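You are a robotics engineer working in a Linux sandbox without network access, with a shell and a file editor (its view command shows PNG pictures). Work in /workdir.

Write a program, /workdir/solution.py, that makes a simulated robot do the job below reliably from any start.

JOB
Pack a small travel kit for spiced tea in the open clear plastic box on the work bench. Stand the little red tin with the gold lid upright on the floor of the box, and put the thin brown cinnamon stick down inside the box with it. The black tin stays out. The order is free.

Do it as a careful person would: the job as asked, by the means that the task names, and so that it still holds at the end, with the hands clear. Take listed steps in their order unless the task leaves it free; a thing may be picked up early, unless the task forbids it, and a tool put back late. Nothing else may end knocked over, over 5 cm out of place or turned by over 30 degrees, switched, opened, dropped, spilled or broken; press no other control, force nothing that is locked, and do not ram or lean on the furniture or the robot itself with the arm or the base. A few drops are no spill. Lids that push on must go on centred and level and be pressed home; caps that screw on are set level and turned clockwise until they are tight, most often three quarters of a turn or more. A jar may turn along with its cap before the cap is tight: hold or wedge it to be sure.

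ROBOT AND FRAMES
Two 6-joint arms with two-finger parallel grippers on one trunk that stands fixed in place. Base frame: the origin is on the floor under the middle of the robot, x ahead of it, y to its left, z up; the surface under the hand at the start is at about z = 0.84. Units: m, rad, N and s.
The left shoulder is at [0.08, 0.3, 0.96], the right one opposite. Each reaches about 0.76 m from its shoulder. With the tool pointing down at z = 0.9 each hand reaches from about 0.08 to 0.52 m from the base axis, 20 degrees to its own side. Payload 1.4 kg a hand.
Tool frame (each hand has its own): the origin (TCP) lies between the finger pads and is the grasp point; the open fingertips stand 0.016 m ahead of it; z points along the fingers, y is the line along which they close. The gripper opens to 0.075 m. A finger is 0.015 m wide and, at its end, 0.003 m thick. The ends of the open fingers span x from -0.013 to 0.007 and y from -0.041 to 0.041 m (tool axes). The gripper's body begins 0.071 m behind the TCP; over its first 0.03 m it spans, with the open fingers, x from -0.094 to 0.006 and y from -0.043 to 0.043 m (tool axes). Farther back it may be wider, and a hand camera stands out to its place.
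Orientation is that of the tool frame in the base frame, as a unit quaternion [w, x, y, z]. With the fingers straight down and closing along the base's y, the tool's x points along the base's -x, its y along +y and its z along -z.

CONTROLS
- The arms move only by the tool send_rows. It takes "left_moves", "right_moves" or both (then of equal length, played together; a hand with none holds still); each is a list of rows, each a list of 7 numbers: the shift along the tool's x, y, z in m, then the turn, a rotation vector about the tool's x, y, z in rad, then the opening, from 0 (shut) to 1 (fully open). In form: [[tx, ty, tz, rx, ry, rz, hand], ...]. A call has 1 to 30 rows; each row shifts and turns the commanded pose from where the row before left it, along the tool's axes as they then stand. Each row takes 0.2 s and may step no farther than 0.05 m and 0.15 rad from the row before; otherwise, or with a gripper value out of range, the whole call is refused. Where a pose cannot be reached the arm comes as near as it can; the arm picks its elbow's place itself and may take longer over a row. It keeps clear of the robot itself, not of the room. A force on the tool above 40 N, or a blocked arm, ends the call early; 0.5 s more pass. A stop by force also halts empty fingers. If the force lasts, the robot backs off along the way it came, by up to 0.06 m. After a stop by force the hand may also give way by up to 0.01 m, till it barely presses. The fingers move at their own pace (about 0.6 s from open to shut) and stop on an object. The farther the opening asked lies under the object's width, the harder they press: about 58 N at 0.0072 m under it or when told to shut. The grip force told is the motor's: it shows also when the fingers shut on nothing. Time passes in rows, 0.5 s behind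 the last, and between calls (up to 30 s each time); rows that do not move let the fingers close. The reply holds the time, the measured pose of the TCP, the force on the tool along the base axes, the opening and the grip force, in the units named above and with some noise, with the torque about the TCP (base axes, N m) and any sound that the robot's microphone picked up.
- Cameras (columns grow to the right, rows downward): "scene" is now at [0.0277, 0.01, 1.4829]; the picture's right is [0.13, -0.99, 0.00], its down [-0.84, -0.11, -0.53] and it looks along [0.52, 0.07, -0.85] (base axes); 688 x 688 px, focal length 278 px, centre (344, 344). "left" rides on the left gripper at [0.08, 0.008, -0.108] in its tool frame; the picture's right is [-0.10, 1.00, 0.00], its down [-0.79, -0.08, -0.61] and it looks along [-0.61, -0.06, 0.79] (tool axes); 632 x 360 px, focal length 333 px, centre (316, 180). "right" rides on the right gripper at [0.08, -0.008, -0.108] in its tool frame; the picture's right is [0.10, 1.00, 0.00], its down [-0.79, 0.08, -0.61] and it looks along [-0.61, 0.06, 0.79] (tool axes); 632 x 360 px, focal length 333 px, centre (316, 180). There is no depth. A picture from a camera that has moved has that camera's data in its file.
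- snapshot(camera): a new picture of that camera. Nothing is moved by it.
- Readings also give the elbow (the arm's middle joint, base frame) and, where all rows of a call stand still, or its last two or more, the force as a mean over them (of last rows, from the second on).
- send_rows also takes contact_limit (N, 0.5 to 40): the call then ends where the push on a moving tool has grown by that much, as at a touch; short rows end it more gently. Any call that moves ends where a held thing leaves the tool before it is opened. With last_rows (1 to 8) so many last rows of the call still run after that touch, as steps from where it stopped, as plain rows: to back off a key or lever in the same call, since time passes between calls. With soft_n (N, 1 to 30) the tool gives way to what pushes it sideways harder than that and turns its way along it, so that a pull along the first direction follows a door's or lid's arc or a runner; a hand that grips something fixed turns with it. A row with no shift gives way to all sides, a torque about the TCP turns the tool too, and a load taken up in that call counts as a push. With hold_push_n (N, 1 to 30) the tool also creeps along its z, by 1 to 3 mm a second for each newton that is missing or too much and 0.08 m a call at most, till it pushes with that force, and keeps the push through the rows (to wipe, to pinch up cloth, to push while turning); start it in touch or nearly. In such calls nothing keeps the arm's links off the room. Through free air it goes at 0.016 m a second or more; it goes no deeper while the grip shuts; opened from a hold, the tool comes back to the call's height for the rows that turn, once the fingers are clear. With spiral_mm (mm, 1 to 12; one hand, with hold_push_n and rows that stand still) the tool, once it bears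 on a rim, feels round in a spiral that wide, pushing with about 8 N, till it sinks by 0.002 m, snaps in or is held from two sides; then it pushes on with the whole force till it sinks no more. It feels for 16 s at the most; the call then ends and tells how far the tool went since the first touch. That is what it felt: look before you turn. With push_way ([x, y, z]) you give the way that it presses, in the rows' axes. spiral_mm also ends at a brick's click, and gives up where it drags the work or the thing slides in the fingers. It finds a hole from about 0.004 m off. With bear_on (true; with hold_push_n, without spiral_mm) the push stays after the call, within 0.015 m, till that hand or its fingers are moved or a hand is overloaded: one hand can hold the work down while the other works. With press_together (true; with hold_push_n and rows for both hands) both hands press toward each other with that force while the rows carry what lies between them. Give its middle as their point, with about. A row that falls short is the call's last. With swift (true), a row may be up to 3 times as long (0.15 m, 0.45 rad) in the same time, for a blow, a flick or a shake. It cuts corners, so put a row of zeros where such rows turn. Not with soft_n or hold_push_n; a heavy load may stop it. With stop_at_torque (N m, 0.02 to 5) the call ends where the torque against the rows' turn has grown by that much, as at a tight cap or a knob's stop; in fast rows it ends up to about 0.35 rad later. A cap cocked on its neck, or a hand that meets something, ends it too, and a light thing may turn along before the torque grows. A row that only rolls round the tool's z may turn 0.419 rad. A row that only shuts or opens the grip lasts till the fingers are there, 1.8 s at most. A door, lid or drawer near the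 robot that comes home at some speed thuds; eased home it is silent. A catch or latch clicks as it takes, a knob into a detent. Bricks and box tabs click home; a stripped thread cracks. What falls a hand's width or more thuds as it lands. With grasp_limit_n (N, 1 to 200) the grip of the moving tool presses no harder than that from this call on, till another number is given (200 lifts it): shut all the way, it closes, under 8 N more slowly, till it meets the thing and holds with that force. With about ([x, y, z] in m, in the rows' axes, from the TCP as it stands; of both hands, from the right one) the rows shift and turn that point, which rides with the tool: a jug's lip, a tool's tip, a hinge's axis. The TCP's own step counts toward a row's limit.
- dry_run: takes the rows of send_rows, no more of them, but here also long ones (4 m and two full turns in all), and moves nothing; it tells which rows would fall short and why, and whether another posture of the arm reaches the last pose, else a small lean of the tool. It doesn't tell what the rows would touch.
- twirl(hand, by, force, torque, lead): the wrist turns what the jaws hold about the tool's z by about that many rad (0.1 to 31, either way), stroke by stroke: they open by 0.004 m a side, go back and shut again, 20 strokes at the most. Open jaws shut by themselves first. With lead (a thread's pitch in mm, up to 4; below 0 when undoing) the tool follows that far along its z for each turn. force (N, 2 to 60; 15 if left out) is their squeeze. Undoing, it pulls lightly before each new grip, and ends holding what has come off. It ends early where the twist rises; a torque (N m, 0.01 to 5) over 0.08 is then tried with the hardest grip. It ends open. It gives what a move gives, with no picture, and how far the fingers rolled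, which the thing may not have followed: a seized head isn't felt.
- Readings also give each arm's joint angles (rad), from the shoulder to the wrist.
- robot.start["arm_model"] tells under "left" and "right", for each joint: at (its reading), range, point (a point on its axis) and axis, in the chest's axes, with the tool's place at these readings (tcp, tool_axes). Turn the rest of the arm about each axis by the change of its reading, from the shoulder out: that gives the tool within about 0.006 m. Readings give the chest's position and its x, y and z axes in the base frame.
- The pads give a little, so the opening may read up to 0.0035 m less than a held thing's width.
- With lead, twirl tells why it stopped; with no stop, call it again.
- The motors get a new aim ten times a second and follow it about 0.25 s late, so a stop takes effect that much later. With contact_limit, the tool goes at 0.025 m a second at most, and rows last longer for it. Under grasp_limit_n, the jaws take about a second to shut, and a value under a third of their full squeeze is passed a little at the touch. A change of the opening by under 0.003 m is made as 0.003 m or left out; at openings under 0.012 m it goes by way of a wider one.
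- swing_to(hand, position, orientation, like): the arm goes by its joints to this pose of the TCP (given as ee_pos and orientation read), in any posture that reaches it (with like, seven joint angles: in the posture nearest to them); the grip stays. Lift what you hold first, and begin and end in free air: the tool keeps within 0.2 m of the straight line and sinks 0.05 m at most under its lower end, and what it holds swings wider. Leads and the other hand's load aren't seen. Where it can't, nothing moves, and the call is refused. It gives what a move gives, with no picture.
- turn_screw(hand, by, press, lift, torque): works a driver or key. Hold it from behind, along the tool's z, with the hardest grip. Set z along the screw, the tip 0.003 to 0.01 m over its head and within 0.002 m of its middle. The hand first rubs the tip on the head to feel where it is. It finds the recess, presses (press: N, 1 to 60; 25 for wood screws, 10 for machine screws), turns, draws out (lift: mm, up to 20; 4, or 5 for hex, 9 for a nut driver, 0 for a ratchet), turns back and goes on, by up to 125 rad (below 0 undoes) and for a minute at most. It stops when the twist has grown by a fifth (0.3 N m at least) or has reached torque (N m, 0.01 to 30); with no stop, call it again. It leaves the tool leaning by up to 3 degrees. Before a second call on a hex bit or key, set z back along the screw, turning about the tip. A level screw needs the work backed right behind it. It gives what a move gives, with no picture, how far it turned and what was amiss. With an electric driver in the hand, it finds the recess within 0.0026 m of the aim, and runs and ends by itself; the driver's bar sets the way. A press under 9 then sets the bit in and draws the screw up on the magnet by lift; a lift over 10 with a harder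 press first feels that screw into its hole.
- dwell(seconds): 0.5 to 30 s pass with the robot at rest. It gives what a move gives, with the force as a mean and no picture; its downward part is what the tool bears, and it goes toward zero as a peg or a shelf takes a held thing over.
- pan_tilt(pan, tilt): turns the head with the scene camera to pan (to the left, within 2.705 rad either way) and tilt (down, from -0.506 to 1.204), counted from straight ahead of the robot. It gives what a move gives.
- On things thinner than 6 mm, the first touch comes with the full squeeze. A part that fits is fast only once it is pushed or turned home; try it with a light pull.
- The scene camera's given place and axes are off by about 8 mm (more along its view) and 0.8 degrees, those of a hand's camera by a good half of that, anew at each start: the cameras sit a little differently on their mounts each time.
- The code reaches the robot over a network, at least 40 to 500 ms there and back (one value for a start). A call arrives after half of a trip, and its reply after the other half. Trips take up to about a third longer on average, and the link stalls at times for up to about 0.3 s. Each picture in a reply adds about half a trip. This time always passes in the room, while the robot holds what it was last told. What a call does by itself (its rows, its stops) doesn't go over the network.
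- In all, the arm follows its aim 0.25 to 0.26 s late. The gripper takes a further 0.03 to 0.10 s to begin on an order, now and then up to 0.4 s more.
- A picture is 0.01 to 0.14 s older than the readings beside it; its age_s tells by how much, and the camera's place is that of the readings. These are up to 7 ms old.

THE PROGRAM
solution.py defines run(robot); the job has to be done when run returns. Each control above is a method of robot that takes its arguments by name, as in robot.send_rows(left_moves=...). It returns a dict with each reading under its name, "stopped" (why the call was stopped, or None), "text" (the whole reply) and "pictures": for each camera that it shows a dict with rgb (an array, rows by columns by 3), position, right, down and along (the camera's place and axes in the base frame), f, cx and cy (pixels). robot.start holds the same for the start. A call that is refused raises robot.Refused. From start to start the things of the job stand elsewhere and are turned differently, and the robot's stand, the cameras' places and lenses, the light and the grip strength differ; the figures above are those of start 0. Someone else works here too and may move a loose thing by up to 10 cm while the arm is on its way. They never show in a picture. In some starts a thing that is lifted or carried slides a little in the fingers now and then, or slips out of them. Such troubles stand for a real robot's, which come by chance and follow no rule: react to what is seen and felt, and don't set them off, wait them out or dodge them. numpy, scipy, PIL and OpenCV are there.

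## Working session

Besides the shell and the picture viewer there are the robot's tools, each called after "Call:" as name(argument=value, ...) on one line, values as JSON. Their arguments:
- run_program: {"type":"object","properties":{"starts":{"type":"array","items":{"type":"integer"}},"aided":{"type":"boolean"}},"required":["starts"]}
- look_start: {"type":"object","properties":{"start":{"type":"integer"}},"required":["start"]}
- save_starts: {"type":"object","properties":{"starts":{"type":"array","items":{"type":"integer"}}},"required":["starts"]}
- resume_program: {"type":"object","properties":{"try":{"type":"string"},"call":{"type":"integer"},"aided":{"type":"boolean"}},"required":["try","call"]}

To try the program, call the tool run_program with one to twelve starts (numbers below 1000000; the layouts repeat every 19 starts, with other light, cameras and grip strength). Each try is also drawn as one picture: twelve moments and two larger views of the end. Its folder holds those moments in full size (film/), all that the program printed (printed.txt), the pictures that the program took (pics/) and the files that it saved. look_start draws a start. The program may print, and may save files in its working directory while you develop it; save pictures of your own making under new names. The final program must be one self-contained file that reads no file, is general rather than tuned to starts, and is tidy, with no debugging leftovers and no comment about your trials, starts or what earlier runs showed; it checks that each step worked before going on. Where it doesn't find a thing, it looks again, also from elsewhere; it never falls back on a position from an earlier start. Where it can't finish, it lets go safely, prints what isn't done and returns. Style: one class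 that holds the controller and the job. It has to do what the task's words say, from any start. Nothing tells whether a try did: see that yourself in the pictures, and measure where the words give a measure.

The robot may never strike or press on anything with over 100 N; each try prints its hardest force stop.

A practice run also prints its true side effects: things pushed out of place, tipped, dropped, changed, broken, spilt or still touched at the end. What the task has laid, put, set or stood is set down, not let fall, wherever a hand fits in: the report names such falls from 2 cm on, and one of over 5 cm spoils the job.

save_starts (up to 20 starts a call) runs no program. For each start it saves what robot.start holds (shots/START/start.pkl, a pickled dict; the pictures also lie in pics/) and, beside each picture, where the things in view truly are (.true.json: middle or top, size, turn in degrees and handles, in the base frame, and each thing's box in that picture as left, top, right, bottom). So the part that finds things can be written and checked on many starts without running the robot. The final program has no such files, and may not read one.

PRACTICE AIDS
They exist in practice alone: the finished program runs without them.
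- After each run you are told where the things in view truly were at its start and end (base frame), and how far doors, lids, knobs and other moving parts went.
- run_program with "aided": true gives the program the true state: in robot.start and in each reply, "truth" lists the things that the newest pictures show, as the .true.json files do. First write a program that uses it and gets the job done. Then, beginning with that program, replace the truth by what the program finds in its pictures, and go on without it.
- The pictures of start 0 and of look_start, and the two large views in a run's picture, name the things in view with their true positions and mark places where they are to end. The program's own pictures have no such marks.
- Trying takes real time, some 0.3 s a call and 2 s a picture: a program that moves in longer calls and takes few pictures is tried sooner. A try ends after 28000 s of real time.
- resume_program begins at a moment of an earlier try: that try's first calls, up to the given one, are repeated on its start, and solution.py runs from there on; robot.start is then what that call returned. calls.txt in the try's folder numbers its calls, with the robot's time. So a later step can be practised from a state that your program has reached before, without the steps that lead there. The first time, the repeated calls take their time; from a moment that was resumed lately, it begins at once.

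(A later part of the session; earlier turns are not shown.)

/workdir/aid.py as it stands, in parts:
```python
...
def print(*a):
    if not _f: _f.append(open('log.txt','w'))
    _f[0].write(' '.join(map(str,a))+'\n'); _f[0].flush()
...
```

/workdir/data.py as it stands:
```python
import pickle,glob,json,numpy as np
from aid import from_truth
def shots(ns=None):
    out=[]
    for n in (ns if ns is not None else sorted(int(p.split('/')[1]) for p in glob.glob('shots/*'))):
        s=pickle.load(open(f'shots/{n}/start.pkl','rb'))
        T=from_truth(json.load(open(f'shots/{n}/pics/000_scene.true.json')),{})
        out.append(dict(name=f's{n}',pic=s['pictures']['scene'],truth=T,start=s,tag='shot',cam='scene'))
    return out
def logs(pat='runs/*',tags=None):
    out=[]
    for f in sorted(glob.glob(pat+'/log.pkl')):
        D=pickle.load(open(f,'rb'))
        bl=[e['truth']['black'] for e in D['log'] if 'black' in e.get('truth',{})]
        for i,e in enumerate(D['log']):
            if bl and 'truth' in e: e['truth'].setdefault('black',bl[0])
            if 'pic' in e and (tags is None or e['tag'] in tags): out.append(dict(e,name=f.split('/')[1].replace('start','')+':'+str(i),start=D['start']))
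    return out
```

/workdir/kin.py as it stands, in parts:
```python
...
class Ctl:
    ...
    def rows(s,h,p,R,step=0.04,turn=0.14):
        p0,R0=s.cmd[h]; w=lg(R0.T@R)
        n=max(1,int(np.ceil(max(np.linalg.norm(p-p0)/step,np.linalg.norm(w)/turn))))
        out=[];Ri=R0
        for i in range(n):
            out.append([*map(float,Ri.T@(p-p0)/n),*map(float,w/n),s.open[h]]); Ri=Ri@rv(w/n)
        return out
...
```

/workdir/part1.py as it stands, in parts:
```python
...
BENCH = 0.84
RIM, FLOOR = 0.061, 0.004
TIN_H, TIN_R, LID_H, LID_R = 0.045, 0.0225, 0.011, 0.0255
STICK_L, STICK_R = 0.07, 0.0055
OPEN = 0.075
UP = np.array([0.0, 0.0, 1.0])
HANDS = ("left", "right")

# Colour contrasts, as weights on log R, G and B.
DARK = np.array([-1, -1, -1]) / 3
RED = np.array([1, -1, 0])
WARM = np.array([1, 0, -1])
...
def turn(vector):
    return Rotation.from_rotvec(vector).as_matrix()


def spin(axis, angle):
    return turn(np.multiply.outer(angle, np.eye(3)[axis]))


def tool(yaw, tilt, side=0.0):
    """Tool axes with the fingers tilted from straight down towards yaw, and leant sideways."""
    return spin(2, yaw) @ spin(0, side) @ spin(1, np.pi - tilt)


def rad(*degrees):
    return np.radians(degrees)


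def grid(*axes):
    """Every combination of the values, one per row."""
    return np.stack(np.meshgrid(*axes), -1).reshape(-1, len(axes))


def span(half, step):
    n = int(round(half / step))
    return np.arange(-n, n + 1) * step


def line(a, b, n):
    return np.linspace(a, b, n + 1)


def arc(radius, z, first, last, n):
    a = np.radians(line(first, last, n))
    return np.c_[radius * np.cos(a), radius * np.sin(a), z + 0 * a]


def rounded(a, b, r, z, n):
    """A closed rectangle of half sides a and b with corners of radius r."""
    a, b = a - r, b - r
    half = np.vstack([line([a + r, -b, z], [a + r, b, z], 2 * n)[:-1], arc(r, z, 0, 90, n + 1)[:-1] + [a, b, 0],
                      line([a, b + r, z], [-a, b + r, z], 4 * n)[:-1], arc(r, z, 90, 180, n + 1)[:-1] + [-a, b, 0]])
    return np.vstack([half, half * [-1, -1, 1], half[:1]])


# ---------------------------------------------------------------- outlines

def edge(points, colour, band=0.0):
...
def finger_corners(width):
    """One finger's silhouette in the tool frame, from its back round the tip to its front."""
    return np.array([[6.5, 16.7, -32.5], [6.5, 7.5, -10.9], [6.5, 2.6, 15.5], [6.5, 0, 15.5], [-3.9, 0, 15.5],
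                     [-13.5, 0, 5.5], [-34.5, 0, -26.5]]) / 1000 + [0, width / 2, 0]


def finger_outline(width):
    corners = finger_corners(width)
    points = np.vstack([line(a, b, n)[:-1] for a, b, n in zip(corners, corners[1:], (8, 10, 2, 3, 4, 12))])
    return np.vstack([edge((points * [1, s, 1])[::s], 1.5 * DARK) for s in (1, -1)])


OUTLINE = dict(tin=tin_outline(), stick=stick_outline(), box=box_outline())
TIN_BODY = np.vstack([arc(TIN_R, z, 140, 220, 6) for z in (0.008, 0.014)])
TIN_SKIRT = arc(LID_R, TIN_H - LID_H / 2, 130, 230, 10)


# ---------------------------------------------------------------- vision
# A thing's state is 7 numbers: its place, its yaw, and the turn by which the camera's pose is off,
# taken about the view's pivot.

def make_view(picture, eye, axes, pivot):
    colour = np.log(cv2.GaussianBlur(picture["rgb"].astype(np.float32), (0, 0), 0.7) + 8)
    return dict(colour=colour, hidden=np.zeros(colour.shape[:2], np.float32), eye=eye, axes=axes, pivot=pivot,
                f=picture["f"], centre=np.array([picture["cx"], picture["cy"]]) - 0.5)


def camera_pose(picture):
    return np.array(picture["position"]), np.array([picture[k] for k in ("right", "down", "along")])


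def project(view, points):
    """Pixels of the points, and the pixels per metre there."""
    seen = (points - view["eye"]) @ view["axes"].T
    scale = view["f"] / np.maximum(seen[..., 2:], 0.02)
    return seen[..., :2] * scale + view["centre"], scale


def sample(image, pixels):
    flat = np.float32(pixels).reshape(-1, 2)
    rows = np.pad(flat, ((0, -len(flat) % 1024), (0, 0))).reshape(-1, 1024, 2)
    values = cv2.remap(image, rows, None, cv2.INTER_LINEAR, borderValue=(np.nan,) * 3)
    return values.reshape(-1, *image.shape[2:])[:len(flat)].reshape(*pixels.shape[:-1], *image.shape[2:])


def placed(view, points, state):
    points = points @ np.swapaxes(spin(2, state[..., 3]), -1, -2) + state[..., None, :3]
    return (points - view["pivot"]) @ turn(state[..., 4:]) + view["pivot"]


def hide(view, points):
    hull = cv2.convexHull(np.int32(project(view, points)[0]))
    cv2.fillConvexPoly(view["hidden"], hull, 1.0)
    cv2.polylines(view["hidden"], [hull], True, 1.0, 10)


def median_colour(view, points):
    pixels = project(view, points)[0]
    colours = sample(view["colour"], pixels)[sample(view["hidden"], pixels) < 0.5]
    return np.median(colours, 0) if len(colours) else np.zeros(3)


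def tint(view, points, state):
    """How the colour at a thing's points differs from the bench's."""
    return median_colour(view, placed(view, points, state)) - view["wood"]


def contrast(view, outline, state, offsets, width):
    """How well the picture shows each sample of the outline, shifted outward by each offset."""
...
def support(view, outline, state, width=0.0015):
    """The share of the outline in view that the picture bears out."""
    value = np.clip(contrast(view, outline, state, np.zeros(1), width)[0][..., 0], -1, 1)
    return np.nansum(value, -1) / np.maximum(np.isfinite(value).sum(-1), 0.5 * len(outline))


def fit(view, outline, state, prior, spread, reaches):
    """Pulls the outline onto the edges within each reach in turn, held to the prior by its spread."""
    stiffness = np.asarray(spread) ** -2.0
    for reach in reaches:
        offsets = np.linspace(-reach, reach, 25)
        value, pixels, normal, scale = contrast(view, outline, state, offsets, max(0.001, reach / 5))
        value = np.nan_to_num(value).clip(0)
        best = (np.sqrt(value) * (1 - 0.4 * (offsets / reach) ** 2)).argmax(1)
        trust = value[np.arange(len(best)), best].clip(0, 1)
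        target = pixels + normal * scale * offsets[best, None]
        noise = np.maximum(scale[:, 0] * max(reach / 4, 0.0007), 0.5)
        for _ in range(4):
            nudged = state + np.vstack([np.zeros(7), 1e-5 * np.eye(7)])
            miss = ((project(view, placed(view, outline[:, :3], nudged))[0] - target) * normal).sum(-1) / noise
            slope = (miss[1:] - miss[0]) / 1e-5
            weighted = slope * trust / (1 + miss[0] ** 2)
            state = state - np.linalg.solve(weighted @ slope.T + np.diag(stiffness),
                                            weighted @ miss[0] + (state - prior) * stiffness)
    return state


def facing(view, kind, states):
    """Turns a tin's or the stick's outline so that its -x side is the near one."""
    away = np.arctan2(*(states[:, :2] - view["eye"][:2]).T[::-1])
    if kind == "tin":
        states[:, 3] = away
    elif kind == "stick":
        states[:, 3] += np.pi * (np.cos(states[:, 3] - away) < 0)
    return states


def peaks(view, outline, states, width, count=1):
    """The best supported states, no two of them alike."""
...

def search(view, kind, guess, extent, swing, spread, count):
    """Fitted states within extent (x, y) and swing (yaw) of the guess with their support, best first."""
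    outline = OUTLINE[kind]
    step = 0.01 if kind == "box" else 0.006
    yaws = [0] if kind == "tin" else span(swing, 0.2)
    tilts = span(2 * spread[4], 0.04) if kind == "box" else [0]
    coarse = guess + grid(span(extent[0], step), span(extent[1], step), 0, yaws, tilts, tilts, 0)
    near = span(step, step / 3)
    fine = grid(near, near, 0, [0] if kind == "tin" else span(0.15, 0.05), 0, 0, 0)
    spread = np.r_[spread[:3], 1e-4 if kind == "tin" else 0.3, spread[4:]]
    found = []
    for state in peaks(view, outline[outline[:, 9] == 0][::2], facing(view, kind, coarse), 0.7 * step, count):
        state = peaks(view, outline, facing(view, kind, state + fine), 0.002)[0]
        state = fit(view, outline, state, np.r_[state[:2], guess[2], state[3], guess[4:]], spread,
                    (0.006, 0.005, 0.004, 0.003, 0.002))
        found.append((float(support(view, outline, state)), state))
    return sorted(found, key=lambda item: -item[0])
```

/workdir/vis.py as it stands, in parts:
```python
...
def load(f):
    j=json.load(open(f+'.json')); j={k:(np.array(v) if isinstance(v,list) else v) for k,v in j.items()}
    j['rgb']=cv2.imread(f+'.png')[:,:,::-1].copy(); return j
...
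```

```bash
cd /workdir && df -h . | tail -1 && python - <<'E'
s=open('part1.py').read()
a=s.index("def fit(view"); b=s.index("def facing")
s=s[:a]+'''def fit(view, outline, state, prior, doubt, reaches):
    """Pulls the outline onto the edges within each reach in turn, held to the prior by its covariance.

    Returns the state and its covariance.
    """
    stiffness = np.linalg.inv(doubt)
    for reach in reaches:
        offsets = np.linspace(-reach, reach, 25)
        value, pixels, normal, scale = contrast(view, outline, state, offsets, max(0.001, reach / 5))
        value = np.nan_to_num(value).clip(0)
        best = (np.sqrt(value) * (1 - 0.4 * (offsets / reach) ** 2)).argmax(1)
        trust = value[np.arange(len(best)), best].clip(0, 1)
        target = pixels + normal * scale * offsets[best, None]
        noise = np.maximum(scale[:, 0] * max(reach / 4, 0.0007), 0.5)
        for _ in range(4):
            nudged = state + np.vstack([np.zeros(7), 1e-5 * np.eye(7)])
            miss = ((project(view, placed(view, outline[:, :3], nudged))[0] - target) * normal).sum(-1) / noise
            slope = (miss[1:] - miss[0]) / 1e-5
            weighted = slope * trust / (1 + miss[0] ** 2)
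            doubt = np.linalg.inv(weighted @ slope.T + stiffness)
            state = state - doubt @ (weighted @ miss[0] + stiffness @ (state - prior))
    return state, doubt


def spread(*deviations):
    return np.diag(np.maximum(deviations, 1e-4) ** 2)


'''+s[b:]
a=s.index("def search(view")
s=s[:a]+'''def search(view, kind, guess, extent, swing, height, tilt, count):
    """Fits within extent (x, y) and swing (yaw) of the guess: support, state and covariance, best first.

    height and tilt are the deviations to be expected of the camera's pose.
    """
    outline = OUTLINE[kind]
    step = 0.01 if kind == "box" else 0.006
    yaws = [0] if kind == "tin" else span(swing, 0.2)
    tilts = span(2 * tilt, 0.04) if kind == "box" else [0]
    coarse = guess + grid(span(extent[0], step), span(extent[1], step), 0, yaws, tilts, tilts, 0)
    fine = grid(span(step, step / 3), span(step, step / 3), 0, [0] if kind == "tin" else span(0.15, 0.05), 0, 0, 0)
    doubt = spread(0.02, 0.02, height, 0 if kind == "tin" else 0.3, tilt, tilt, 0)
    found = []
    for state in peaks(view, outline[outline[:, 9] == 0][::2], facing(view, kind, coarse), 0.7 * step, count):
        state = peaks(view, outline, facing(view, kind, state + fine), 0.002)[0]
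        prior = np.r_[state[:2], guess[2], state[3], guess[4:]]
        state, left = fit(view, outline, state, prior, doubt, REACHES)
        found.append((float(support(view, outline, state)), state, left))
    return sorted(found, key=lambda item: -item[0])


def scan(view, kind):
    """Places on the bench that look like this kind of thing, with their scores, best first."""
    guess = np.r_[0.52, 0, BENCH + STICK_R * (kind == "stick"), np.zeros(4)]
    ring = arc(0.11 if kind == "box" else 0.055, 0, 0, 345, 23)
    found = []
    for score, state, _ in search(view, kind, guess, (0.21, 0.62), np.pi / 2, 0.002, 0, 24):
        score += np.clip(tint(view, ring, state)[1] + 0.25, -1, 0)
        score -= 3 * max(state[0] - 0.63, abs(state[1]) - 0.55, 0)
        if kind == "tin":
            score += np.clip(tint(view, TIN_SKIRT, state) @ WARM, -1, 0.2)
        if kind == "stick":
            score += np.clip(tint(view, STICK_CORE, state) @ RED - 0.2, -1, 0)
        found.append((score, state))
    found.sort(key=lambda item: -item[0])
    return [item for i, item in enumerate(found) if all(apart(item[1], other[1]) > 0.04 for other in found[:i])]


# ---------------------------------------------------------------- clearances

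def hand_points(width):
    """Points on the fingers, and on the gripper's body and camera, in the tool frame."""
    rise = np.array([0, 0.01, 0.02, 0.028, 0.036, 0.045, 0.053, 0.06, 0.08])
    front = np.interp(rise, [0, 0.01, 0.034, 0.045, 0.055, 0.06], [-0.004, -0.013, -0.038, -0.053, -0.073, -0.094])
    thick = np.interp(rise, [0, 0.027, 0.035, 0.08], [0.002, 0.007, 0.010, 0.030])
    fingers = [(0.007 + k * (f - 0.007), s * (width / 2 + t), 0.016 - h)
               for h, f, t in zip(rise, front, thick) for k in (0, 0.5, 1) for s in (-1, 1)]
    body = [(x, y, -0.075) for x in (-0.094, -0.045, 0.006) for y in (-0.055, 0, 0.055)]
    camera = [(x, y, z) for x, z in ((0.075, -0.09), (0.1, -0.11), (0.04, -0.1)) for y in (-0.02, 0.02)]
    return np.array(fingers), np.array(body + camera)


def corner_gap(across, above):
    return np.hypot(np.maximum(across, 0), np.maximum(above, 0)) + np.minimum(np.maximum(across, above), 0)


def local(state, points):
    return (points - state[:3]) @ spin(2, state[3])


def box_gap(box, points, inside):
    """How far points that are meant to be inside (or outside) the box keep from its walls."""
    points = local(box, points)
    beyond = np.abs(points[..., :2]) - [0.0565, 0.0205]
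    out = corner_gap(beyond[..., 0], beyond[..., 1]) - 0.012 - 0.007 * np.clip(points[..., 2] / RIM, 0, 1)
    return corner_gap(-out if inside else out - 0.006, points[..., 2] - RIM)


def thing_gap(name, state, points):
    points = local(state, points)
    if name == "stick":
        return corner_gap(np.abs(points[..., 0]) - STICK_L / 2, np.hypot(points[..., 1], points[..., 2]) - STICK_R)
    return corner_gap(np.hypot(points[..., 0], points[..., 1]) - LID_R, points[..., 2] - TIN_H)


def in_box(box, state):
    return box_gap(box, np.r_[state[:2], box[2] + RIM - 0.001], True) > 0


def clearance(things, kind, p, R, width, inside):
    """The least gap between the hand, at each pose, and all but the thing that it handles."""
    fingers, body = (p[:, None] + points @ np.swapaxes(R, 1, 2) for points in hand_points(width))
    gaps = [box_gap(things["box"], fingers, inside), box_gap(things["box"], body, False), body[..., 2] - BENCH]
    gaps += [thing_gap(name, state, part) for name, state in things.items() if name not in (kind, "box")
             for part in (fingers, body)]
    return np.concatenate(gaps, 1).min(1)


'''
s=s.replace('''# ---------------------------------------------------------------- outlines
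''','''def apart(a, b):
    return np.linalg.norm(a[:2] - b[:2])


# ---------------------------------------------------------------- outlines
''')
s=s.replace('''TIN_SKIRT = arc(LID_R, TIN_H - LID_H / 2, 130, 230, 10)
''','''TIN_SKIRT = arc(LID_R, TIN_H - LID_H / 2, 130, 230, 10)
STICK_CORE = line([-0.03, 0, 0], [0.03, 0, 0], 12)
SHAPE = dict(tin=np.vstack([arc(TIN_R, 0, 0, 340, 17), arc(LID_R, TIN_H - LID_H, 0, 340, 17),
                            arc(LID_R, TIN_H, 0, 340, 17)]),
             stick=grid(span(STICK_L / 2, STICK_L / 6), [-STICK_R, STICK_R], [-0.004, 0.004]))
REACHES = (0.006, 0.005, 0.004, 0.003, 0.002)
''')
open('part1.py','w').write(s)
E
cat > part2.py <<'E'
# ---------------------------------------------------------------- the robot and its job

class Packer:
    """Does the job. A step that fails raises RuntimeError, and the job goes on from a fresh look."""

    NAMES = dict(tin="red tin", stick="cinnamon stick", box="box")

    def __init__(self, robot):
        self.robot, self.reading = robot, robot.start
        self.chain = {hand: self.read_chain(hand) for hand in HANDS}
        self.mount = {hand: self.calibrate(hand) for hand in HANDS}
        self.aim = {hand: self.pose(hand) for hand in HANDS}
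        self.opening = {hand: 1.0 for hand in HANDS}
        self.things = {}     # states of "tin", "black", "stick" and "box" in the base frame
        self.packed = {}     # states of what was seen in the box, in the box's own frame
        self.not_red = []    # places of tins that proved not to be the red one
        self.load = None     # what a hand holds, and how

    # ------------------------------------------------------------ kinematics

    def read_chain(self, hand):
        start, joints = self.robot.start, [0, 1, 3, 4, 5, 6]
        model = {key: np.array(value) for key, value in start["arm_model"][hand].items()}
        chest, axes = np.array(start["chest position"]), np.array(start["chest axes"])
        return dict(at=model["at"][joints], range=model["range"][joints], axis=model["axis"][joints] @ axes,
                    point=model["point"][joints] @ axes + chest, tcp=model["tcp"] @ axes + chest,
                    R=Rotation.from_matrix((model["tool_axes"] @ axes).T).as_matrix())

    def pose(self, hand):
        return (np.array(self.reading[hand + "_ee_pos"]),
                Rotation.from_quat(np.roll(self.reading[hand + "_orientation"], -1)).as_matrix())

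    def width(self, hand):
        return self.reading[hand + "_gripper_width"]

    def forward(self, hand, joints):
        chain = self.chain[hand]
        p, R = chain["tcp"], chain["R"]
        for axis, point, angle in list(zip(chain["axis"], chain["point"], joints - chain["at"]))[::-1]:
            p, R = turn(axis * angle) @ (p - point) + point, turn(axis * angle) @ R
        return p, R

    def inverse(self, hand, p, R):
        """Joint angles for the poses, and the room that each leaves to the arm's limits."""
        chain = self.chain[hand]
        sign = np.sign(chain["axis"][0][2])
        wrist = p + R @ [-0.044, 0, -0.1663] - [*chain["point"][0][:2], chain["point"][1][2]]
        azimuth = np.arctan2(wrist[..., 1], wrist[..., 0])
        rest = spin(2, -azimuth) @ R
        pitch = np.arctan2(-rest[..., 2, 2], rest[..., 0, 2])
        rest = spin(1, -pitch) @ rest
        yaw, roll = np.arcsin(np.clip(rest[..., 1, 2], -1, 1)), np.arctan2(-rest[..., 2, 1], -rest[..., 2, 0])
        out = np.hypot(wrist[..., 0], wrist[..., 1]) - 0.02 - 0.074 * np.cos(pitch)
        up = wrist[..., 2] + 0.074 * np.sin(pitch)
        upper, fore = 0.264, np.hypot(0.245, 0.06)
        stretch = (out ** 2 + up ** 2 - upper ** 2 - fore ** 2) / (2 * upper * fore)
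        bend = np.arccos(np.clip(stretch, -1, 1))
        shoulder = np.arctan2(out, up) - np.arctan2(fore * np.sin(bend), upper + fore * np.cos(bend))
        elbow = bend + np.arctan2(0.06, 0.245)
        joints = np.stack([sign * azimuth, shoulder, elbow, pitch - shoulder - elbow + np.pi / 2,
                           np.pi / 2 - sign * yaw, -sign * roll], -1)
        room = np.minimum(joints - chain["range"][:, 0], chain["range"][:, 1] - joints).min(-1)
        return joints, np.minimum(room, 2 * (0.97 - stretch))

    def room(self, hand, p, R):
        return self.inverse(hand, p, R)[1]

    def lean(self, hand, p, R, angles):
        """R with the fingers leant away from the shoulder by each angle, which lengthens the reach."""
        axis = np.cross(p - self.chain[hand]["point"][0], UP)
        return turn(np.outer(angles, axis / np.linalg.norm(axis))) @ R

    def reachable(self, hand, p, R):
        """The pose, leant no more than it takes to reach it."""
        choices = self.lean(hand, p, R, rad(*range(0, 50, 2)))
        return p, choices[np.minimum(self.room(hand, p, choices), 0.06).argmax()]

    # ------------------------------------------------------------ motion

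    def send(self, hand, poses, **options):
        """Moves through the poses in straight rows."""
        (p0, R0), rows, passed = self.aim[hand], [], []
        for p, R in poses:
            twist = Rotation.from_matrix(R0.T @ R).as_rotvec()
            n = int(max(np.linalg.norm(p - p0) / 0.03, np.linalg.norm(twist) / 0.12)) + 1
            for i in range(n):
                shift = (p - p0) / n @ (R0 @ turn(twist * i / n))
                rows.append([*shift.tolist(), *(twist / n).tolist(), self.opening[hand]])
                passed.append((p0 + (p - p0) * (i + 1) / n, R0 @ turn(twist * (i + 1) / n)))
            p0, R0 = p, R
        for i in range(0, len(rows), 30):
            self.reading = self.robot.send_rows(**{hand + "_moves": rows[i:i + 30]}, **options)
            self.aim[hand] = passed[i:i + 30][-1]
            if self.reading["stopped"]:
                self.aim[hand] = self.pose(hand)
                raise RuntimeError(f"the {hand} arm was stopped: {self.reading['stopped']}")

    def settle(self, hand, p, R, weights=(1, 1, 0.1), tolerance=0.0012):
        """Goes to the pose and works off the soft joints' lag."""
        self.send(hand, [(p, R)] * 3)
        for _ in range(6):
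            miss = (p - self.pose(hand)[0]) * weights
            if np.linalg.norm(miss) < tolerance:
                break
            self.send(hand, [(self.aim[hand][0] + np.clip(0.7 * miss, -0.004, 0.004), R)] * 2)

    def travel(self, hand, p, R):
        """A long move through free air, straight in the joints but never lower than its ends."""
        first, last = self.inverse(hand, *self.aim[hand])[0], self.inverse(hand, p, R)[0]
        n = int(np.abs((last - first) * [2, 2, 2, 1, 1, 1]).max() / 0.12) + 2
        poses = [self.forward(hand, first + (last - first) * (1 - np.cos(np.pi * i / n)) / 2) for i in range(1, n)]
        lowest = min(self.aim[hand][0][2], p[2])
        self.send(hand, [(np.r_[at[:2], max(at[2], lowest)], axes) for at, axes in poses] + [(p, R)] * 3)

    def rise(self, hand, height=CARRY):
        p, R = self.aim[hand]
        if p[2] < height - 0.005:
            steps = np.linspace(p[2], height, int((height - p[2]) / 0.028) + 2)[1:]
            self.send(hand, [self.reachable(hand, np.r_[p[:2], z], R) for z in steps])

    def park(self, hand):
        """Takes the hand back to the robot's side, out of the head camera's way."""
        shoulder = self.chain[hand]["point"][0]
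        azimuth = np.sign(shoulder[1])
        p = np.r_[shoulder[:2] + 0.25 * np.array([np.cos(azimuth), np.sin(azimuth)]), BENCH + 0.17]
        if np.linalg.norm(self.aim[hand][0] - p) > 0.001:
            self.rise(hand)
            self.travel(hand, p, tool(azimuth, 0.35))

    def grip(self, hand, width, **options):
        self.opening[hand] = float(np.clip(width / OPEN, 0, 1))
        self.send(hand, [self.aim[hand]], **options)

    def touch_down(self, hand, p, R):
        """Lowers the tool over p in small steps till it rests on something; returns how far above p."""
        heights = [self.pose(hand)[0][2]]
        while heights[-1] > p[2] - 0.015 and len(heights) < 50:
            drift = np.clip(0.4 * (p - self.pose(hand)[0])[:2], -0.001, 0.001)
            self.send(hand, [(self.aim[hand][0] + [*drift, -0.003], R)])
            heights.append(self.pose(hand)[0][2])
            steps = 3 if heights[-1] < p[2] + 0.005 else 5
            stalled = len(heights) > steps and heights[-1 - steps] - heights[-1] < 0.0008 * steps
            if stalled and heights[-1] - self.aim[hand][0][2] > 0.011:
                self.send(hand, [(self.aim[hand][0] + 0.0015 * steps * UP, R)])
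                break
        return heights[-1] - p[2]

    # ------------------------------------------------------------ looking

    def calibrate(self, hand):
        """The hand camera's place and axes in the tool frame, corrected by where it sees the fingers."""
        picture = self.robot.start["pictures"][hand]
        (p, R), (eye, axes) = self.pose(hand), camera_pose(picture)
        view = make_view(picture, (eye - p) @ R, axes @ R, np.zeros(3))
        outline, shifts = finger_outline(self.width(hand)), span(0.015, 0.003)
        state = peaks(view, outline[::2], grid(shifts, shifts, shifts, 0, 0, 0, 0), 0.003)[0]
        state = fit(view, outline, state, np.zeros(7), spread(0.005, 0.005, 0.005, 0, 0.008, 0.008, 0.008),
                    (0.004, 0.002, 0.0012))[0]
        if support(view, outline, state) < 0.5:
            state = np.zeros(7)
        return turn(state[4:]) @ view["eye"] - state[:3], view["axes"] @ turn(state[4:]).T

    def picture(self, camera):
        return self.robot.snapshot(camera=camera)["pictures"][camera]

    def hand_view(self, hand, picture, p, R, mask_load=True):
        eye, axes = self.mount[hand]
        view = make_view(picture, p + R @ eye, axes @ R.T, p)
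        view["wood"] = np.percentile(view["colour"][:130].reshape(-1, 3), 60, axis=0)
        corners = finger_corners(self.width(hand))
        root = np.array([[0.0065, 0.035, -0.06], [-0.09, 0, -0.06]]) + [0, self.width(hand) / 2, 0]
        for part, side in itertools.product((corners[1:], np.vstack([corners[[0, 1, -1]], root])), (1, -1)):
            hide(view, p + (part * [1, side, 1]) @ R.T)
        if self.load and mask_load:
            hide(view, p + (SHAPE[self.load["kind"]] @ self.load["R"].T + self.load["at"]) @ R.T)
        return view

    def look(self, hand):
        """A view from the hand's camera; it also notes how a held thing sits now."""
        picture = self.picture(hand)
        if self.load:
            self.check_load(hand, picture)
        return self.hand_view(hand, picture, *self.pose(hand))

    def check_load(self, hand, picture):
        kind, R = self.load["kind"], self.load["R"].T
        if not GRIP[kind][0] < self.width(hand) < GRIP[kind][1]:
            raise RuntimeError(f"the {self.NAMES[kind]} is not between the fingers")
        p = -R @ self.load["at"]
        view, outline = self.hand_view(hand, picture, p, R, mask_load=False), OUTLINE[kind]
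        slides = grid(span(0.024, 0.003), 0, span(0.012, 0.003), 0, 0, span(0.42, 0.07), 0)
        doubt = spread(0.005, 0.001, 0.003, 0.03 * (kind == "stick"), 0.03, 0.08, 0)
        fits = [fit(view, outline, state, state, doubt, REACHES[2:])[0]
                for state in [np.zeros(7)] + peaks(view, outline, slides, 0.002, 3)]
        scores = [support(view, outline, state) - 0.05 * (i > 0) for i, state in enumerate(fits)]
        if max(scores) > 0.4:
            state = fits[int(np.argmax(scores))]
            back = R.T @ turn(state[4:]).T
            self.load.update(R=back @ spin(2, state[3]), at=back @ (state[:3] - p))

    def survey(self, wanted):
        """Finds the things with the head camera, from further angles while one that is wanted is missing."""
        for hand in HANDS:
            self.park(hand)
        self.things = {}
        for pan, tilt in ((0, 0.95), (0.4, 0.85), (-0.4, 0.85), (0, 0.65), (0, 1.15)):
            self.robot.pan_tilt(pan=pan, tilt=tilt)
            self.things = {**self.read_scene(self.picture("scene")), **self.things}
            if "box" in self.things:
                box = self.things["box"]
                for kind, state in self.packed.items():
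                    self.things.setdefault(kind, np.r_[box[:3] + spin(2, box[3]) @ state[:3], box[3] + state[3], 0, 0, 0])
            if all(name in self.things for name in wanted):
                break

    def read_scene(self, picture):
        eye, axes = camera_pose(picture)
        view = make_view(picture, eye, axes, eye)
        view["wood"] = median_colour(view, grid(np.arange(0.42, 0.6, 0.01), span(0.4, 0.01), BENCH))
        found = {kind: state for kind, least in (("box", 0.3), ("stick", 0.75))
                 for score, state in scan(view, kind)[:1] if score > least}
        if "box" in found and np.cos(found["box"][3] - self.box_yaw) < 0:
            found["box"][3] += np.pi
        tins = [(tint(view, TIN_BODY, state) @ RED, state) for score, state in scan(view, "tin")[:2] if score > 0.6]
        for redness, state in sorted(tins, key=lambda item: -item[0]):
            ...
        return found
E
```

```text
/dev/vda        252G  2.1G   80G   3% /
```

```bash
cd /workdir && python - <<'E'
s=open('part1.py').read()
s=s.replace('''OPEN = 0.075
''','''OPEN = 0.075
CARRY = BENCH + 0.135                                   # tool height at which a load clears the box
GRIP = dict(tin=(0.04, 0.055), stick=(0.006, 0.015))    # openings that mean the thing is held
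APPROACH = dict(tin=0.07, stick=0.04)                   # openings with which a thing is approached
''')
a=s.index("def scan(view"); b=s.index("# ---------------------------------------------------------------- clearances")
s=s[:a]+'''def scan(view, kind):
    """Places on the bench that look like this kind of thing: score, state and redness."""
    guess = np.r_[0.52, 0, BENCH + STICK_R * (kind == "stick"), np.zeros(4)]
    ring = arc(0.11 if kind == "box" else 0.055, 0, 0, 345, 23)
    found = []
    for score, state, _ in search(view, kind, guess, (0.21, 0.62), np.pi / 2, 0.002, 0, 24):
        score += np.clip(tint(view, ring, state)[1] + 0.25, -1, 0)
        score -= 3 * max(state[0] - 0.63, abs(state[1]) - 0.55, 0)
        if kind == "tin":
            score += np.clip(tint(view, TIN_SKIRT, state) @ WARM, -1, 0.2)
        found.append((score, state, redness(view, kind, state)))
    return found


def redness(view, kind, state):
    return tint(view, TIN_BODY if kind == "tin" else STICK_CORE, state) @ RED


'''+s[b:]
s=s.replace('''def box_gap(''','''def aligned(things, name, state):
    """Where the things lie if they all move along with the named one to this state."""
    old = things[name]
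    angle = 0.0 if name == "tin" else (state[3] - old[3] + np.pi / 2) % np.pi - np.pi / 2
    return {key: np.r_[state[:3] + spin(2, angle) @ (other[:3] - old[:3]), other[3] + angle, 0, 0, 0]
            for key, other in things.items()}


def box_gap(''')
open('part1.py','w').write(s)
s=open('part2.py').read()
s=s[:s.index("    def survey(self")]
s=s.replace('''        self.packed = {}     # states of what was seen in the box, in the box's own frame
        self.not_red = []    # places of tins that proved not to be the red one
''','''        self.packed = {}     # states of the box and of what a hand camera saw in it
        self.rejected = []   # kinds and states that a hand camera did not bear out
''')
s+='''    def survey(self, *wanted):
        """Finds the things with the head camera, from further angles while a wanted one is missing."""
        for hand in HANDS:
            self.park(hand)
        seen = {kind: [] for kind in OUTLINE}
        for pan, tilt in ((0, 0.95), (0.4, 0.85), (-0.4, 0.85), (0, 0.65), (0, 1.15)):
            self.robot.pan_tilt(pan=pan, tilt=tilt)
            picture = self.picture("scene")
            eye, axes = camera_pose(picture)
            view = make_view(picture, eye, axes, eye)
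            view["wood"] = median_colour(view, grid(np.arange(0.42, 0.6, 0.01), span(0.4, 0.01), BENCH))
            for kind in seen:
                seen[kind] += scan(view, kind)
            self.things = self.identify(seen)
            if all(name in self.things for name in ("box", "black", *wanted)):
                break
        if "box" not in self.things:
            raise RuntimeError("the box is not to be seen")

    def identify(self, seen):
        """Names the likeliest of the places that the head camera found."""
        ranked = {}
        for kind, least in (("box", 0.3), ("stick", 0.7), ("tin", 0.6)):
            ranked[kind] = []
            scored = [(score - 0.15 * self.rejections(kind, state), state, red) for score, state, red in seen[kind]]
            for score, state, red in sorted(scored, key=lambda item: -item[0]):
                if score > least and all(apart(state, other) > 0.04 for other, _ in ranked[kind]):
                    ranked[kind].append((state, red))
        if not ranked["box"]:
            return {}
        box = ranked["box"][0][0]
        things = aligned(self.packed, "box", box) if self.packed else dict(box=box)
        known = set(things) | ({self.load["kind"]} if self.load else set())
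        if ranked["stick"] and "stick" not in known:
            things["stick"] = ranked["stick"][0][0]
        if "tin" in known:
            tins = dict(zip(["black"], (state for state, _ in ranked["tin"] if not in_box(box, state))))
        else:
            pair = sorted(ranked["tin"][:2], key=lambda item: self.rejections("red", item[0]) - item[1])
            tins = dict(zip(["tin", "black"], (state for state, _ in pair)))
        return {**things, **tins}

    def rejections(self, kind, state):
        return sum(name == kind and apart(state, other) < 0.03 for name, other in self.rejected)

    def viewpoint(self, hand, kind, R):
        """A pose near the axes R from which the hand's camera has the thing in full view."""
        state = self.things[kind]
        if kind == "box":
            points = np.vstack([rounded(a, b, 0.02, z, 2) for a, b, z in ((0.08, 0.045, RIM), (0.1, 0.065, RIM),
                                                                          (0.07, 0.035, 0))])
        else:
            points = np.vstack([arc(0.05, 0, 0, 340, 17), SHAPE[kind]])
        points = points @ spin(2, state[3]).T + state[:3]
        centre = points.mean(0)
        choices = grid(span(0.06, 0.015), span(0.1, 0.025), np.arange(0.08, 0.2, 0.02), rad(-8, 0, 8, 16, 24))
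        axes = self.lean(hand, centre, R, choices[:, 3])
        p = centre - np.einsum("nij,nj->ni", axes, choices[:, :3])
        view = self.hand_view(hand, self.robot.start["pictures"][hand], np.zeros(3), np.eye(3))
        shown = (sample(view["hidden"], project(view, (points - p[:, None]) @ axes)[0]) < 0.5).mean(1)
        beyond = np.maximum(p[:, 0] - centre[0], 0) + np.maximum(np.abs(p[:, 1]) - max(abs(centre[1]), 0.4), 0)
        score = (shown - 2 * np.linalg.norm(p - centre, axis=1) - 0.3 * np.abs(choices[:, 3]) - 3 * beyond
                 + 20 * np.minimum(self.room(hand, p, axes) - 0.06, 0)
                 + 50 * np.minimum(p[:, 2] - (CARRY if self.load else CARRY - 0.02), 0))
        return p[score.argmax()], axes[score.argmax()]

    def sight(self, hand, kind, R):
        """Takes the hand's camera to a thing; returns the view, the thing's state and its covariance."""
        self.rise(hand, CARRY - 0.02)
        self.travel(hand, *self.viewpoint(hand, kind, R))
        view, guess = self.look(hand), self.things[kind]
        score, state, doubt = search(view, kind, np.r_[guess[:4], 0, 0, 0], (0.04, 0.04), 0.3, 0.003, 0.04, 12)[0]
        if score < dict(box=0.4, tin=0.55, stick=0.8)[kind] or apart(state, guess) > 0.05:
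            self.rejected.append((kind, guess))
            raise LookupError(f"the {self.NAMES[kind]} is not where it was seen")
        if kind == "tin" and redness(view, kind, state) < 0.25:
            self.rejected.append(("red", guess))
            raise LookupError("this tin is not the red one")
        return view, state, doubt

    def track(self, hand, kind, state, doubt):
        """Refines a thing's state from close by; returns it with its covariance."""
        view, outline = self.look(hand), OUTLINE[kind]
        prior = facing(view, kind, state[None].copy())[0]
        doubt = doubt + spread(0.003, 0.003, 0.002, 0.015 * (kind != "tin"), 0.01, 0.01, 0)
        start = prior if kind == "box" else peaks(
            view, outline, prior + grid(span(0.012, 0.002), span(0.012, 0.002), 0, 0, 0, 0, 0), 0.002)[0]
        state, doubt = fit(view, outline, start, prior, doubt, REACHES)
        value = contrast(view, outline, state, np.zeros(1), 0.0015)[0]
        value = value[np.isfinite(value)].clip(-1, 1)
        if len(value) > len(outline) / 4 and value.mean() < dict(box=0.15, tin=0.5, stick=0.7)[kind]:
            raise LookupError(f"the {self.NAMES[kind]} has moved")
        return state, doubt

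    def inspect(self, hand, R):
        """Looks into the box and notes what stands and lies in it."""
        view, box, _ = self.sight(hand, "box", R)
        self.packed = dict(box=box)
        for kind, least, red in (("tin", 0.5, 0.0), ("stick", 0.65, -0.05)):
            guess = box + np.r_[0, 0, FLOOR + STICK_R * (kind == "stick"), np.zeros(4)]
            for score, state, _ in search(view, kind, guess, (0.055, 0.055), np.pi / 2, 0.002, 0.005, 12):
                shape = SHAPE[kind] @ spin(2, state[3]).T + state[:3]
                if score > least and box_gap(box, shape, True).min() > -0.008 and redness(view, kind, state) > red:
                    self.packed[kind] = state
                    break

    # ------------------------------------------------------------ planning

    @staticmethod
    def hold(kind, tilt):
        """The thing's axes and place in the frame of a tool that takes it at this tilt."""
        R = tool(0, tilt).T
        if kind == "tin":
            return dict(R=R, at=np.array([-0.0038, 0, 0.0036]) - R @ UP * (TIN_H - LID_H / 2))
        return dict(R=R, at=np.array([0.0007, 0, 0.0142]))

    @staticmethod
    def poses(frame, spots, hold):
        """Tool poses that have the thing at spots (x, y, z, yaw, sideways lean) in a state's frame."""
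        R = spin(2, frame[3] + spots[..., 3]) @ spin(0, spots[..., 4]) @ hold["R"].T
        return frame[:3] + spots[..., :3] @ spin(2, frame[3]).T - R @ hold["at"], R

    def plan_pick(self, kind, hand, hold, things):
        state = things[kind]
        if kind == "tin":
            skew, yaw, side = grid(0, rad(*range(-180, 180, 10)), 0).T
        else:
            skew, yaw, side = grid(rad(0, -12, 12, -24, 24), rad(0, 180), rad(0, -6, 6, -12, 12)).T
        spots = np.c_[np.zeros((len(yaw), 3)), yaw + skew, side]
        p, R = self.poses(state, spots, hold)
        gap = np.min([clearance(things, kind, p - back * R[:, :, 2], R, APPROACH[kind], False)
                      for back in (0, 0.03, 0.06)], 0)
        room = np.minimum(self.room(hand, p, R), self.room(hand, p - 0.04 * R[:, :, 2], R))
        out = state[:2] - self.chain[hand]["point"][0][:2]
        score = (100 * np.minimum(gap - 0.02, 0) - 10 * (gap < 0) + 4 * np.minimum(room - 0.2, 0) - 10 * (room < 0.02)
                 - 4 * np.abs(side) - 1.5 * np.abs(skew) + 0.1 * np.cos(state[3] + yaw - np.arctan2(out[1], out[0])))
        return score.max(), spots[score.argmax()]

    def plan_place(self, kind, hand, hold, things, ends):
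        """The best spot in the box, towards one of the given ends (-1, 1) of its length."""
        box = things["box"]
        if kind == "tin":
            spots = grid(np.outer(ends, [0.03, 0.033, 0.036]), 0, FLOOR, rad(*range(-180, 180, 10)), 0)
        else:
            spots = grid(np.outer(ends, np.arange(0.024, 0.04, 0.002)), [-0.005, 0, 0.005], FLOOR + STICK_R,
                         np.add.outer(rad(0, 180), rad(*range(-36, 37, 9))), rad(0, -7, 7))
        p, R = self.poses(box, spots, hold)
        load = p[:, None] + (SHAPE[kind] @ hold["R"].T + hold["at"]) @ np.swapaxes(R, 1, 2)
        gaps = [clearance(things, kind, p, R, dict(tin=0.055, stick=0.016)[kind], True),
                box_gap(box, load, True).min(1) + 0.001]
        gaps += [thing_gap(name, state, load).min(1) - 0.001 for name, state in things.items()
                 if name not in (kind, "box")]
        room = self.room(hand, p, R)
        score = (250 * np.minimum(np.min(gaps, 0) - 0.008, 0) + 4 * np.minimum(room - 0.2, 0) - 10 * (room < 0.02)
                 + 2 * np.minimum(self.room(hand, p + 0.06 * UP, R) - 0.05, 0) - 2 * np.abs(spots[:, 4]))
        if kind == "tin":
            score += 200 * (np.abs(spots[:, 0]) - 0.036)
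        return score.max(), spots[score.argmax()]

    def plan_move(self, kind, things, ends):
        """The hand and tilt that suit both the picking and the placing best."""
        plans = []
        for hand, tilt in itertools.product(HANDS, rad(12, 17, 22, 27, 32, 37, 42)):
            hold = self.hold(kind, tilt)
            pick_score, pick = self.plan_pick(kind, hand, hold, things)
            place_score, place = self.plan_place(kind, hand, hold, things, ends)
            plans.append(dict(score=pick_score + place_score - 1.5 * abs(tilt - 0.38), kind=kind, hand=hand,
                              hold=hold, pick=pick, place=place))
        return max(plans, key=lambda plan: plan["score"])

    def plan(self, kind):
        """The tin goes to that end of the box which leaves the better way in for the stick."""
        if kind == "stick" or "stick" in self.packed or "stick" not in self.things:
            return self.plan_move(kind, self.things, (-1, 1))
        box, plans = self.things["box"], []
        for end in (-1, 1):
            plan = self.plan_move("tin", self.things, [end])
            tin = np.r_[box[:3] + spin(2, box[3]) @ plan["place"][:3], np.zeros(4)]
            plans.append((plan["score"] + self.plan_move("stick", {**self.things, "tin": tin}, [-end])["score"], plan))
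        return max(plans, key=lambda item: item[0])[1]

    # ------------------------------------------------------------ the job

    def pick(self, plan):
        kind, hand = plan["kind"], plan["hand"]

        def grasp(state):
            return self.reachable(hand, *self.poses(aligned(self.things, kind, state)[kind], plan["pick"], plan["hold"]))

        self.opening[hand] = 1.0
        _, state, doubt = self.sight(hand, kind, grasp(self.things[kind])[1])
        p, R = grasp(state)
        self.settle(hand, *self.reachable(hand, p - 0.05 * R[:, 2], R), tolerance=0.003)
        state, doubt = self.track(hand, kind, state, doubt)
        p, R = grasp(state)
        self.grip(hand, APPROACH[kind])
        if kind == "tin":
            self.settle(hand, p, R, weights=(1, 1, 1))
            state, doubt = self.track(hand, kind, state, doubt)
            p, R = grasp(state)
            if np.linalg.norm(p - self.pose(hand)[0]) > 0.003:
                self.settle(hand, p, R, weights=(1, 1, 1))
        else:
            self.settle(hand, p + 0.012 * UP, R)
            state, doubt = self.track(hand, kind, state, doubt)
            p, R = grasp(state)
            if self.touch_down(hand, p, R) > 0.008:
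                raise RuntimeError("the fingers did not get down to the stick")
        self.grip(hand, 0, grasp_limit_n=20)
        self.send(hand, [self.aim[hand]])
        self.load = dict(plan["hold"], kind=kind, hand=hand, origin=(p, R))
        self.look(hand)
        self.send(hand, [self.reachable(hand, p - 0.05 * R[:, 2], R)])
        self.rise(hand)

    def place(self, plan):
        kind, hand, load = plan["kind"], plan["hand"], self.load
        ends = [np.sign(plan["place"][0])]
        R = self.poses(self.things["box"], plan["place"], load)[1]
        _, state, doubt = self.sight(hand, "box", R)
        things = aligned(self.things, "box", state)
        score, spot = self.plan_place(kind, hand, load, things, ends)
        p, R = self.poses(things["box"], spot, load)
        self.travel(hand, *self.reachable(hand, p + 0.08 * UP, R))
        self.settle(hand, *self.aim[hand], tolerance=0.003)
        state, doubt = self.track(hand, "box", state, doubt)
        things = aligned(self.things, "box", state)
        p, R = self.poses(things["box"], spot, load)
        self.settle(hand, *self.reachable(hand, p + 0.072 * UP, R))
        self.send(hand, [self.reachable(hand, p + height * UP, R) for height in (0.055, 0.035)])
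        self.settle(hand, *self.reachable(hand, p + 0.014 * UP, R))
        if self.touch_down(hand, p, self.aim[hand][1]) > 0.015:
            raise RuntimeError(f"the {self.NAMES[kind]} did not get down to the box's floor")
        self.release(hand)
        self.inspect(hand, R)

    def release(self, hand):
        self.grip(hand, self.width(hand) + 0.008)
        self.load = None
        self.rise(hand, CARRY - 0.02)

    def work(self):
        for _ in range(6):
            missing = [kind for kind in ("tin", "stick") if kind not in self.packed]
            if not missing:
                break
            try:
                self.survey(missing[0])
                plan = self.plan(missing[0])
                self.pick(plan)
                self.place(plan)
            except (RuntimeError, LookupError) as setback:
                print("Setback:", repr(setback))
                if self.load:
                    break
        for hand in HANDS:
            self.park(hand)
        print("packed", list(self.packed))


def run(robot):
    Packer(robot).work()
'''
open('part2.py','w').write(s)
E
cat > devtail.py <<'E'


# ======================= DEV LOGGING (not part of the final program)
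import pickle as _pk, copy as _cp, time as _tm, traceback as _tb
np.set_printoptions(precision=1, suppress=True, linewidth=200)
_K = {'rooibos tea caddy': 'tin', 'black tea caddy': 'black', 'food box': 'box', 'cinnamon stick': 'stick'}
class _Log:
    def __init__(s, robot):
        s.r = robot; s.start = robot.start; s.Refused = robot.Refused; s.f = open('log.txt', 'w'); s.log = []; s.T = {}; s.last = robot.start; s.stack = []; s.P = None
        s.truth(robot.start)
    def w(s, *a): s.f.write(f"{s.last['time_s']:6.1f} " + '  ' * len(s.stack) + ' '.join(map(str, a)) + '\n'); s.f.flush()
    def truth(s, r):
        tr = r.get('truth')
        for t in (tr if isinstance(tr, list) else tr['things']) if tr else []:
            k = _K.get(t['name'])
            if k and 'centre' in t:
                c = np.array(t['centre'], float)
                if k != 'stick': c[2] = t['foot_top_z'][0]
                n = dict(at=c, yaw=np.radians(t['yaw'] + 90 * (k == 'stick')), tilt=t.get('tilt'))
                held = s.P is not None and s.P.load and s.P.load['kind'] == k
                if k in s.T and not held and np.linalg.norm(c - s.T[k]['at']) > 0.004: s.w('>> TRUTH', k, 'moved', (c - s.T[k]['at']) * 1e3, 'to', c * 1e3, 'tilt', n['tilt'])
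                s.T[k] = n
    def __getattr__(s, name):
        def call(**kw):
            r = getattr(s.r, name)(**kw)
            if 'time_s' in r: s.last = r
            s.truth(r)
            if name == 'snapshot':
                P = s.P; s.log.append(dict(tag='/'.join(s.stack), cam=kw['camera'], pic=r['pictures'][kw['camera']], truth=_cp.deepcopy(s.T), load=_cp.deepcopy(P.load), things=_cp.deepcopy(P.things), packed=_cp.deepcopy(P.packed),
                    reading={k: v for k, v in s.last.items() if k not in ('pictures', 'truth', 'arm_model')}, fits=[]))
            return r
        return call
def _err(L, k, x):
    T = L.T.get(k)
    if T is None: return f"{k} {x[:3]*1e3}"
    return f"{k} {(x[:3]-T['at'])*1e3}" + (f" {(np.degrees(x[3]-T['yaw'])+90)%180-90:.1f}°" if k in ('box', 'stick') else '') + (f" w{np.degrees(x[4:6])}" if abs(x[4]) > 2e-3 else '')
def run(robot):
    L = _Log(robot); P = Packer(L); L.P = P; g = globals(); _search = search; _print = print
    def search2(view, kind, *a, **k):
        r = _search(view, kind, *a, **k)
        if L.log and L.log[-1]['cam'] != 'scene':
            L.w(f"#{len(L.log)-1} search {r[0][0]:.2f} red {redness(view, kind, r[0][1]):.2f}", _err(L, kind, r[0][1])); L.log[-1]['fits'].append((kind, r[0][1]))
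        return r
    g['search'] = search2
    g['print'] = lambda *a: (L.w('PRINT', *a), _print(*a))
    def wrap(name, after=None):
        f = getattr(P, name, None)
        if f is None: return
        def h(*a, **k):
            L.stack.append(name + ''.join('_' + x for x in a if isinstance(x, str) and x not in HANDS))
            try: r = f(*a, **k)
            finally: L.stack.pop()
            if after: after(r, *a, **k)
            return r
        setattr(P, name, h)
    def plan_done(r, *a): L.w('plan', r['kind'], r['hand'], f"score {r['score']:.1f} tilt {np.degrees(np.arccos(-r['hold']['R'][2,2])):.0f}", 'pick', np.degrees(r['pick'][3:]), 'place', None if r.get('place') is None else (r['place'][:2] * 1e3, np.degrees(r['place'][3:])))
    def track_done(r, hand, kind, *a): L.log[-1]['fits'].append((kind, r[0])); L.w(f"#{len(L.log)-1} track", _err(L, kind, r[0]))
    def load_done(r, hand, *a):
        h = P.load; t = np.arctan2(h['R'][0, 2], -h['R'][2, 2]); n = P.hold(h['kind'], abs(t)); L.log[-1]['held'] = _cp.deepcopy(h)
        L.w(f"#{len(L.log)-1} load tilt {np.degrees(t):.1f} off", (h['at'] - n['at']) @ h['R'] * 1e3, 'w', P.width(hand))
    def rel(k):
        if k in L.T and 'box' in L.T: return f"true {(L.T[k]['at']-L.T['box']['at'])@spin(2,L.T['box']['yaw'])*1e3}"
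    wrap('survey', lambda r, *a, **k: L.w('survey', ' | '.join(_err(L, k, x) for k, x in P.things.items())))
    wrap('plan', plan_done); wrap('sight'); wrap('track', track_done); wrap('check_load', load_done)
    wrap('touch_down', lambda r, hand, p, R: L.w(f'touch {r*1e3:.1f} xy', (P.pose(hand)[0] - p)[:2] * 1e3, 'F', P.reading[hand + '_force']))
    wrap('inspect', lambda r, *a: L.w('inspect', [(k, local(P.packed['box'], x[:3]) * 1e3, rel(k)) for k, x in P.packed.items() if k != 'box']))
    for n in ('pick', 'place', 'release', 'set_aside', 'put_down'): wrap(n, lambda r, *a, n=n, **k: L.w(n, 'done'))
    try: P.work()
    except Exception: L.w(_tb.format_exc()); raise
    finally: _pk.dump(dict(start=robot.start, log=L.log), open('log.pkl', 'wb'))
E
cp solution.py sol_aided.py
cat > mk.sh <<'E'
cat part1.py part2.py > final.py; cat final.py devtail.py > solution.py; python -c "import ast;ast.parse(open('solution.py').read())"; wc -l final.py
E
sh mk.sh
cat > t21.py <<'E'
from final import *
from data import *
import time
np.set_printoptions(precision=1,suppress=True,linewidth=200)
class R0: pass
for e in logs('runs/00[67]*',['scene']):
    r=R0(); r.start=e['start']; t=time.time(); P=Packer(r); r.pan_tilt=lambda **k:0; r.snapshot=lambda camera:dict(pictures={camera:e['pic']}); P.park=lambda h:0
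    t1=time.time(); P.survey('tin'); t2=time.time(); pl=P.plan('tin'); t3=time.time()
    print(e['name'],{k:str((x[:2]-e['truth'][k]['at'][:2])*1e3) for k,x in P.things.items()},pl['hand'],round(pl['score'],1),pl['place'][0],np.round([t1-t,t2-t1,t3-t2],1))
    p,R=P.poses(P.things['tin'],pl['pick'],pl['hold']); v=P.viewpoint(pl['hand'],'tin',R); print('   ',(v[0]-p)@R*1e3,end=' ')
    P.load=dict(pl['hold'],kind='tin'); P.reading=dict(P.reading); P.reading[pl['hand']+'_gripper_width']=.05
    p,R=P.poses(P.things['box'],pl['place'],pl['hold']); v=P.viewpoint(pl['hand'],'box',R); print((v[0]-p)@R*1e3,v[0]*1e3)
E
python t21.py
```

```text
825 final.py
006_2:0 {'box': '[-2.3  7.1]', 'stick': '[-1.6  6.3]', 'tin': '[-0.6  8.6]', 'black': '[0.5 9.6]'} right -0.8 -0.033 [0.  2.4 0.5]
    [ 18.6  -0.  -98.1] [  18.6  -59.6 -116.3] [ 403.5 -237.5  984.5]
007_0:0 {'box': '[10.6 -1.6]', 'stick': '[13.5 -0.5]', 'tin': '[11.2 -0.3]', 'black': '[10.9  0.4]'} left -1.8 0.036 [0.  2.4 0.5]
    [  23.1    0.  -120.6] [   7.7   81.5 -121.5] [515.4 232.8 975.4]
007_1:0 {'box': '[ 0.9 -1.3]', 'stick': '[-2.9 -4.2]', 'tin': '[-3.1  0.7]', 'black': '[-3.2  1.6]'} right -1.3 0.036 [0.  2.5 0.6]
    [  21.7   -0.  -119.7] [  23.1   56.5 -140.5] [387.7  62.8 985.2]
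007_13:0 {'box': '[ 1.5 -5.3]', 'stick': '[ 1.4 -4.2]', 'tin': '[ 4.7 -5.1]', 'black': '[ 5.4 -5.2]'} left -0.8 0.033 [0.  2.5 0.6]
    [ 18.6  25.  -98.1] [  16.5  -30.4 -115.5] [505.8 311.5 986.3]
007_16:0 {'box': '[-10.4  -0. ]', 'stick': '[-10.9  -3.5]', 'tin': '[-6.7  3.2]', 'black': '[-5.5  3.2]'} left -0.9 -0.033 [0.  2.5 0.6]
    [ 18.6  -0.  -98.1] [  17.2   59.8 -115.8] [440.3 165.6 983. ]
007_17:0 {'box': '[12.  5.]', 'stick': '[14.3  6.5]', 'tin': '[9.3 6. ]', 'black': '[7.9 6.6]'} right -0.8 0.033 [0.  2.4 0.6]
    [ 18.6  -0.  -98.1] [  17.9   55.1 -116.1] [456.7 -32.5 983.7]
007_5:0 {'box': '[-14.2  -8.4]', 'stick': '[-12.7 -10.6]', 'tin': '[-12.6  -5.6]', 'black': '[-12.6  -3.8]'} right -1.0 -0.033 [0.  2.5 0.6]
    [ 20.2 -25.  -98.8] [  18.6   65.4 -117. ] [420.7 -94.9 976.4]
007_7:0 {'box': '[-7.  -0.6]', 'stick': '[-7.6  1.2]', 'tin': '[-1.2  1.1]', 'black': '[ 0.2 -0.1]'} right -0.8 -0.033 [0.  2.5 0.6]
    [ 33.6   0.  -98.1] [  33.6   65.4 -116.3] [387.  -87.5 980.5]
007_9:0 {'box': '[-4.3  2.1]', 'stick': '[-2.9 -4.9]', 'tin': '[-7.5  8.5]', 'black': '[-7.1 12.6]'} left -0.9 0.033 [0.  2.5 0.6]
    [ 20.2   0.  -98.8] [  17.9   55.1 -116.6] [418.9 162.7 975.1]
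```

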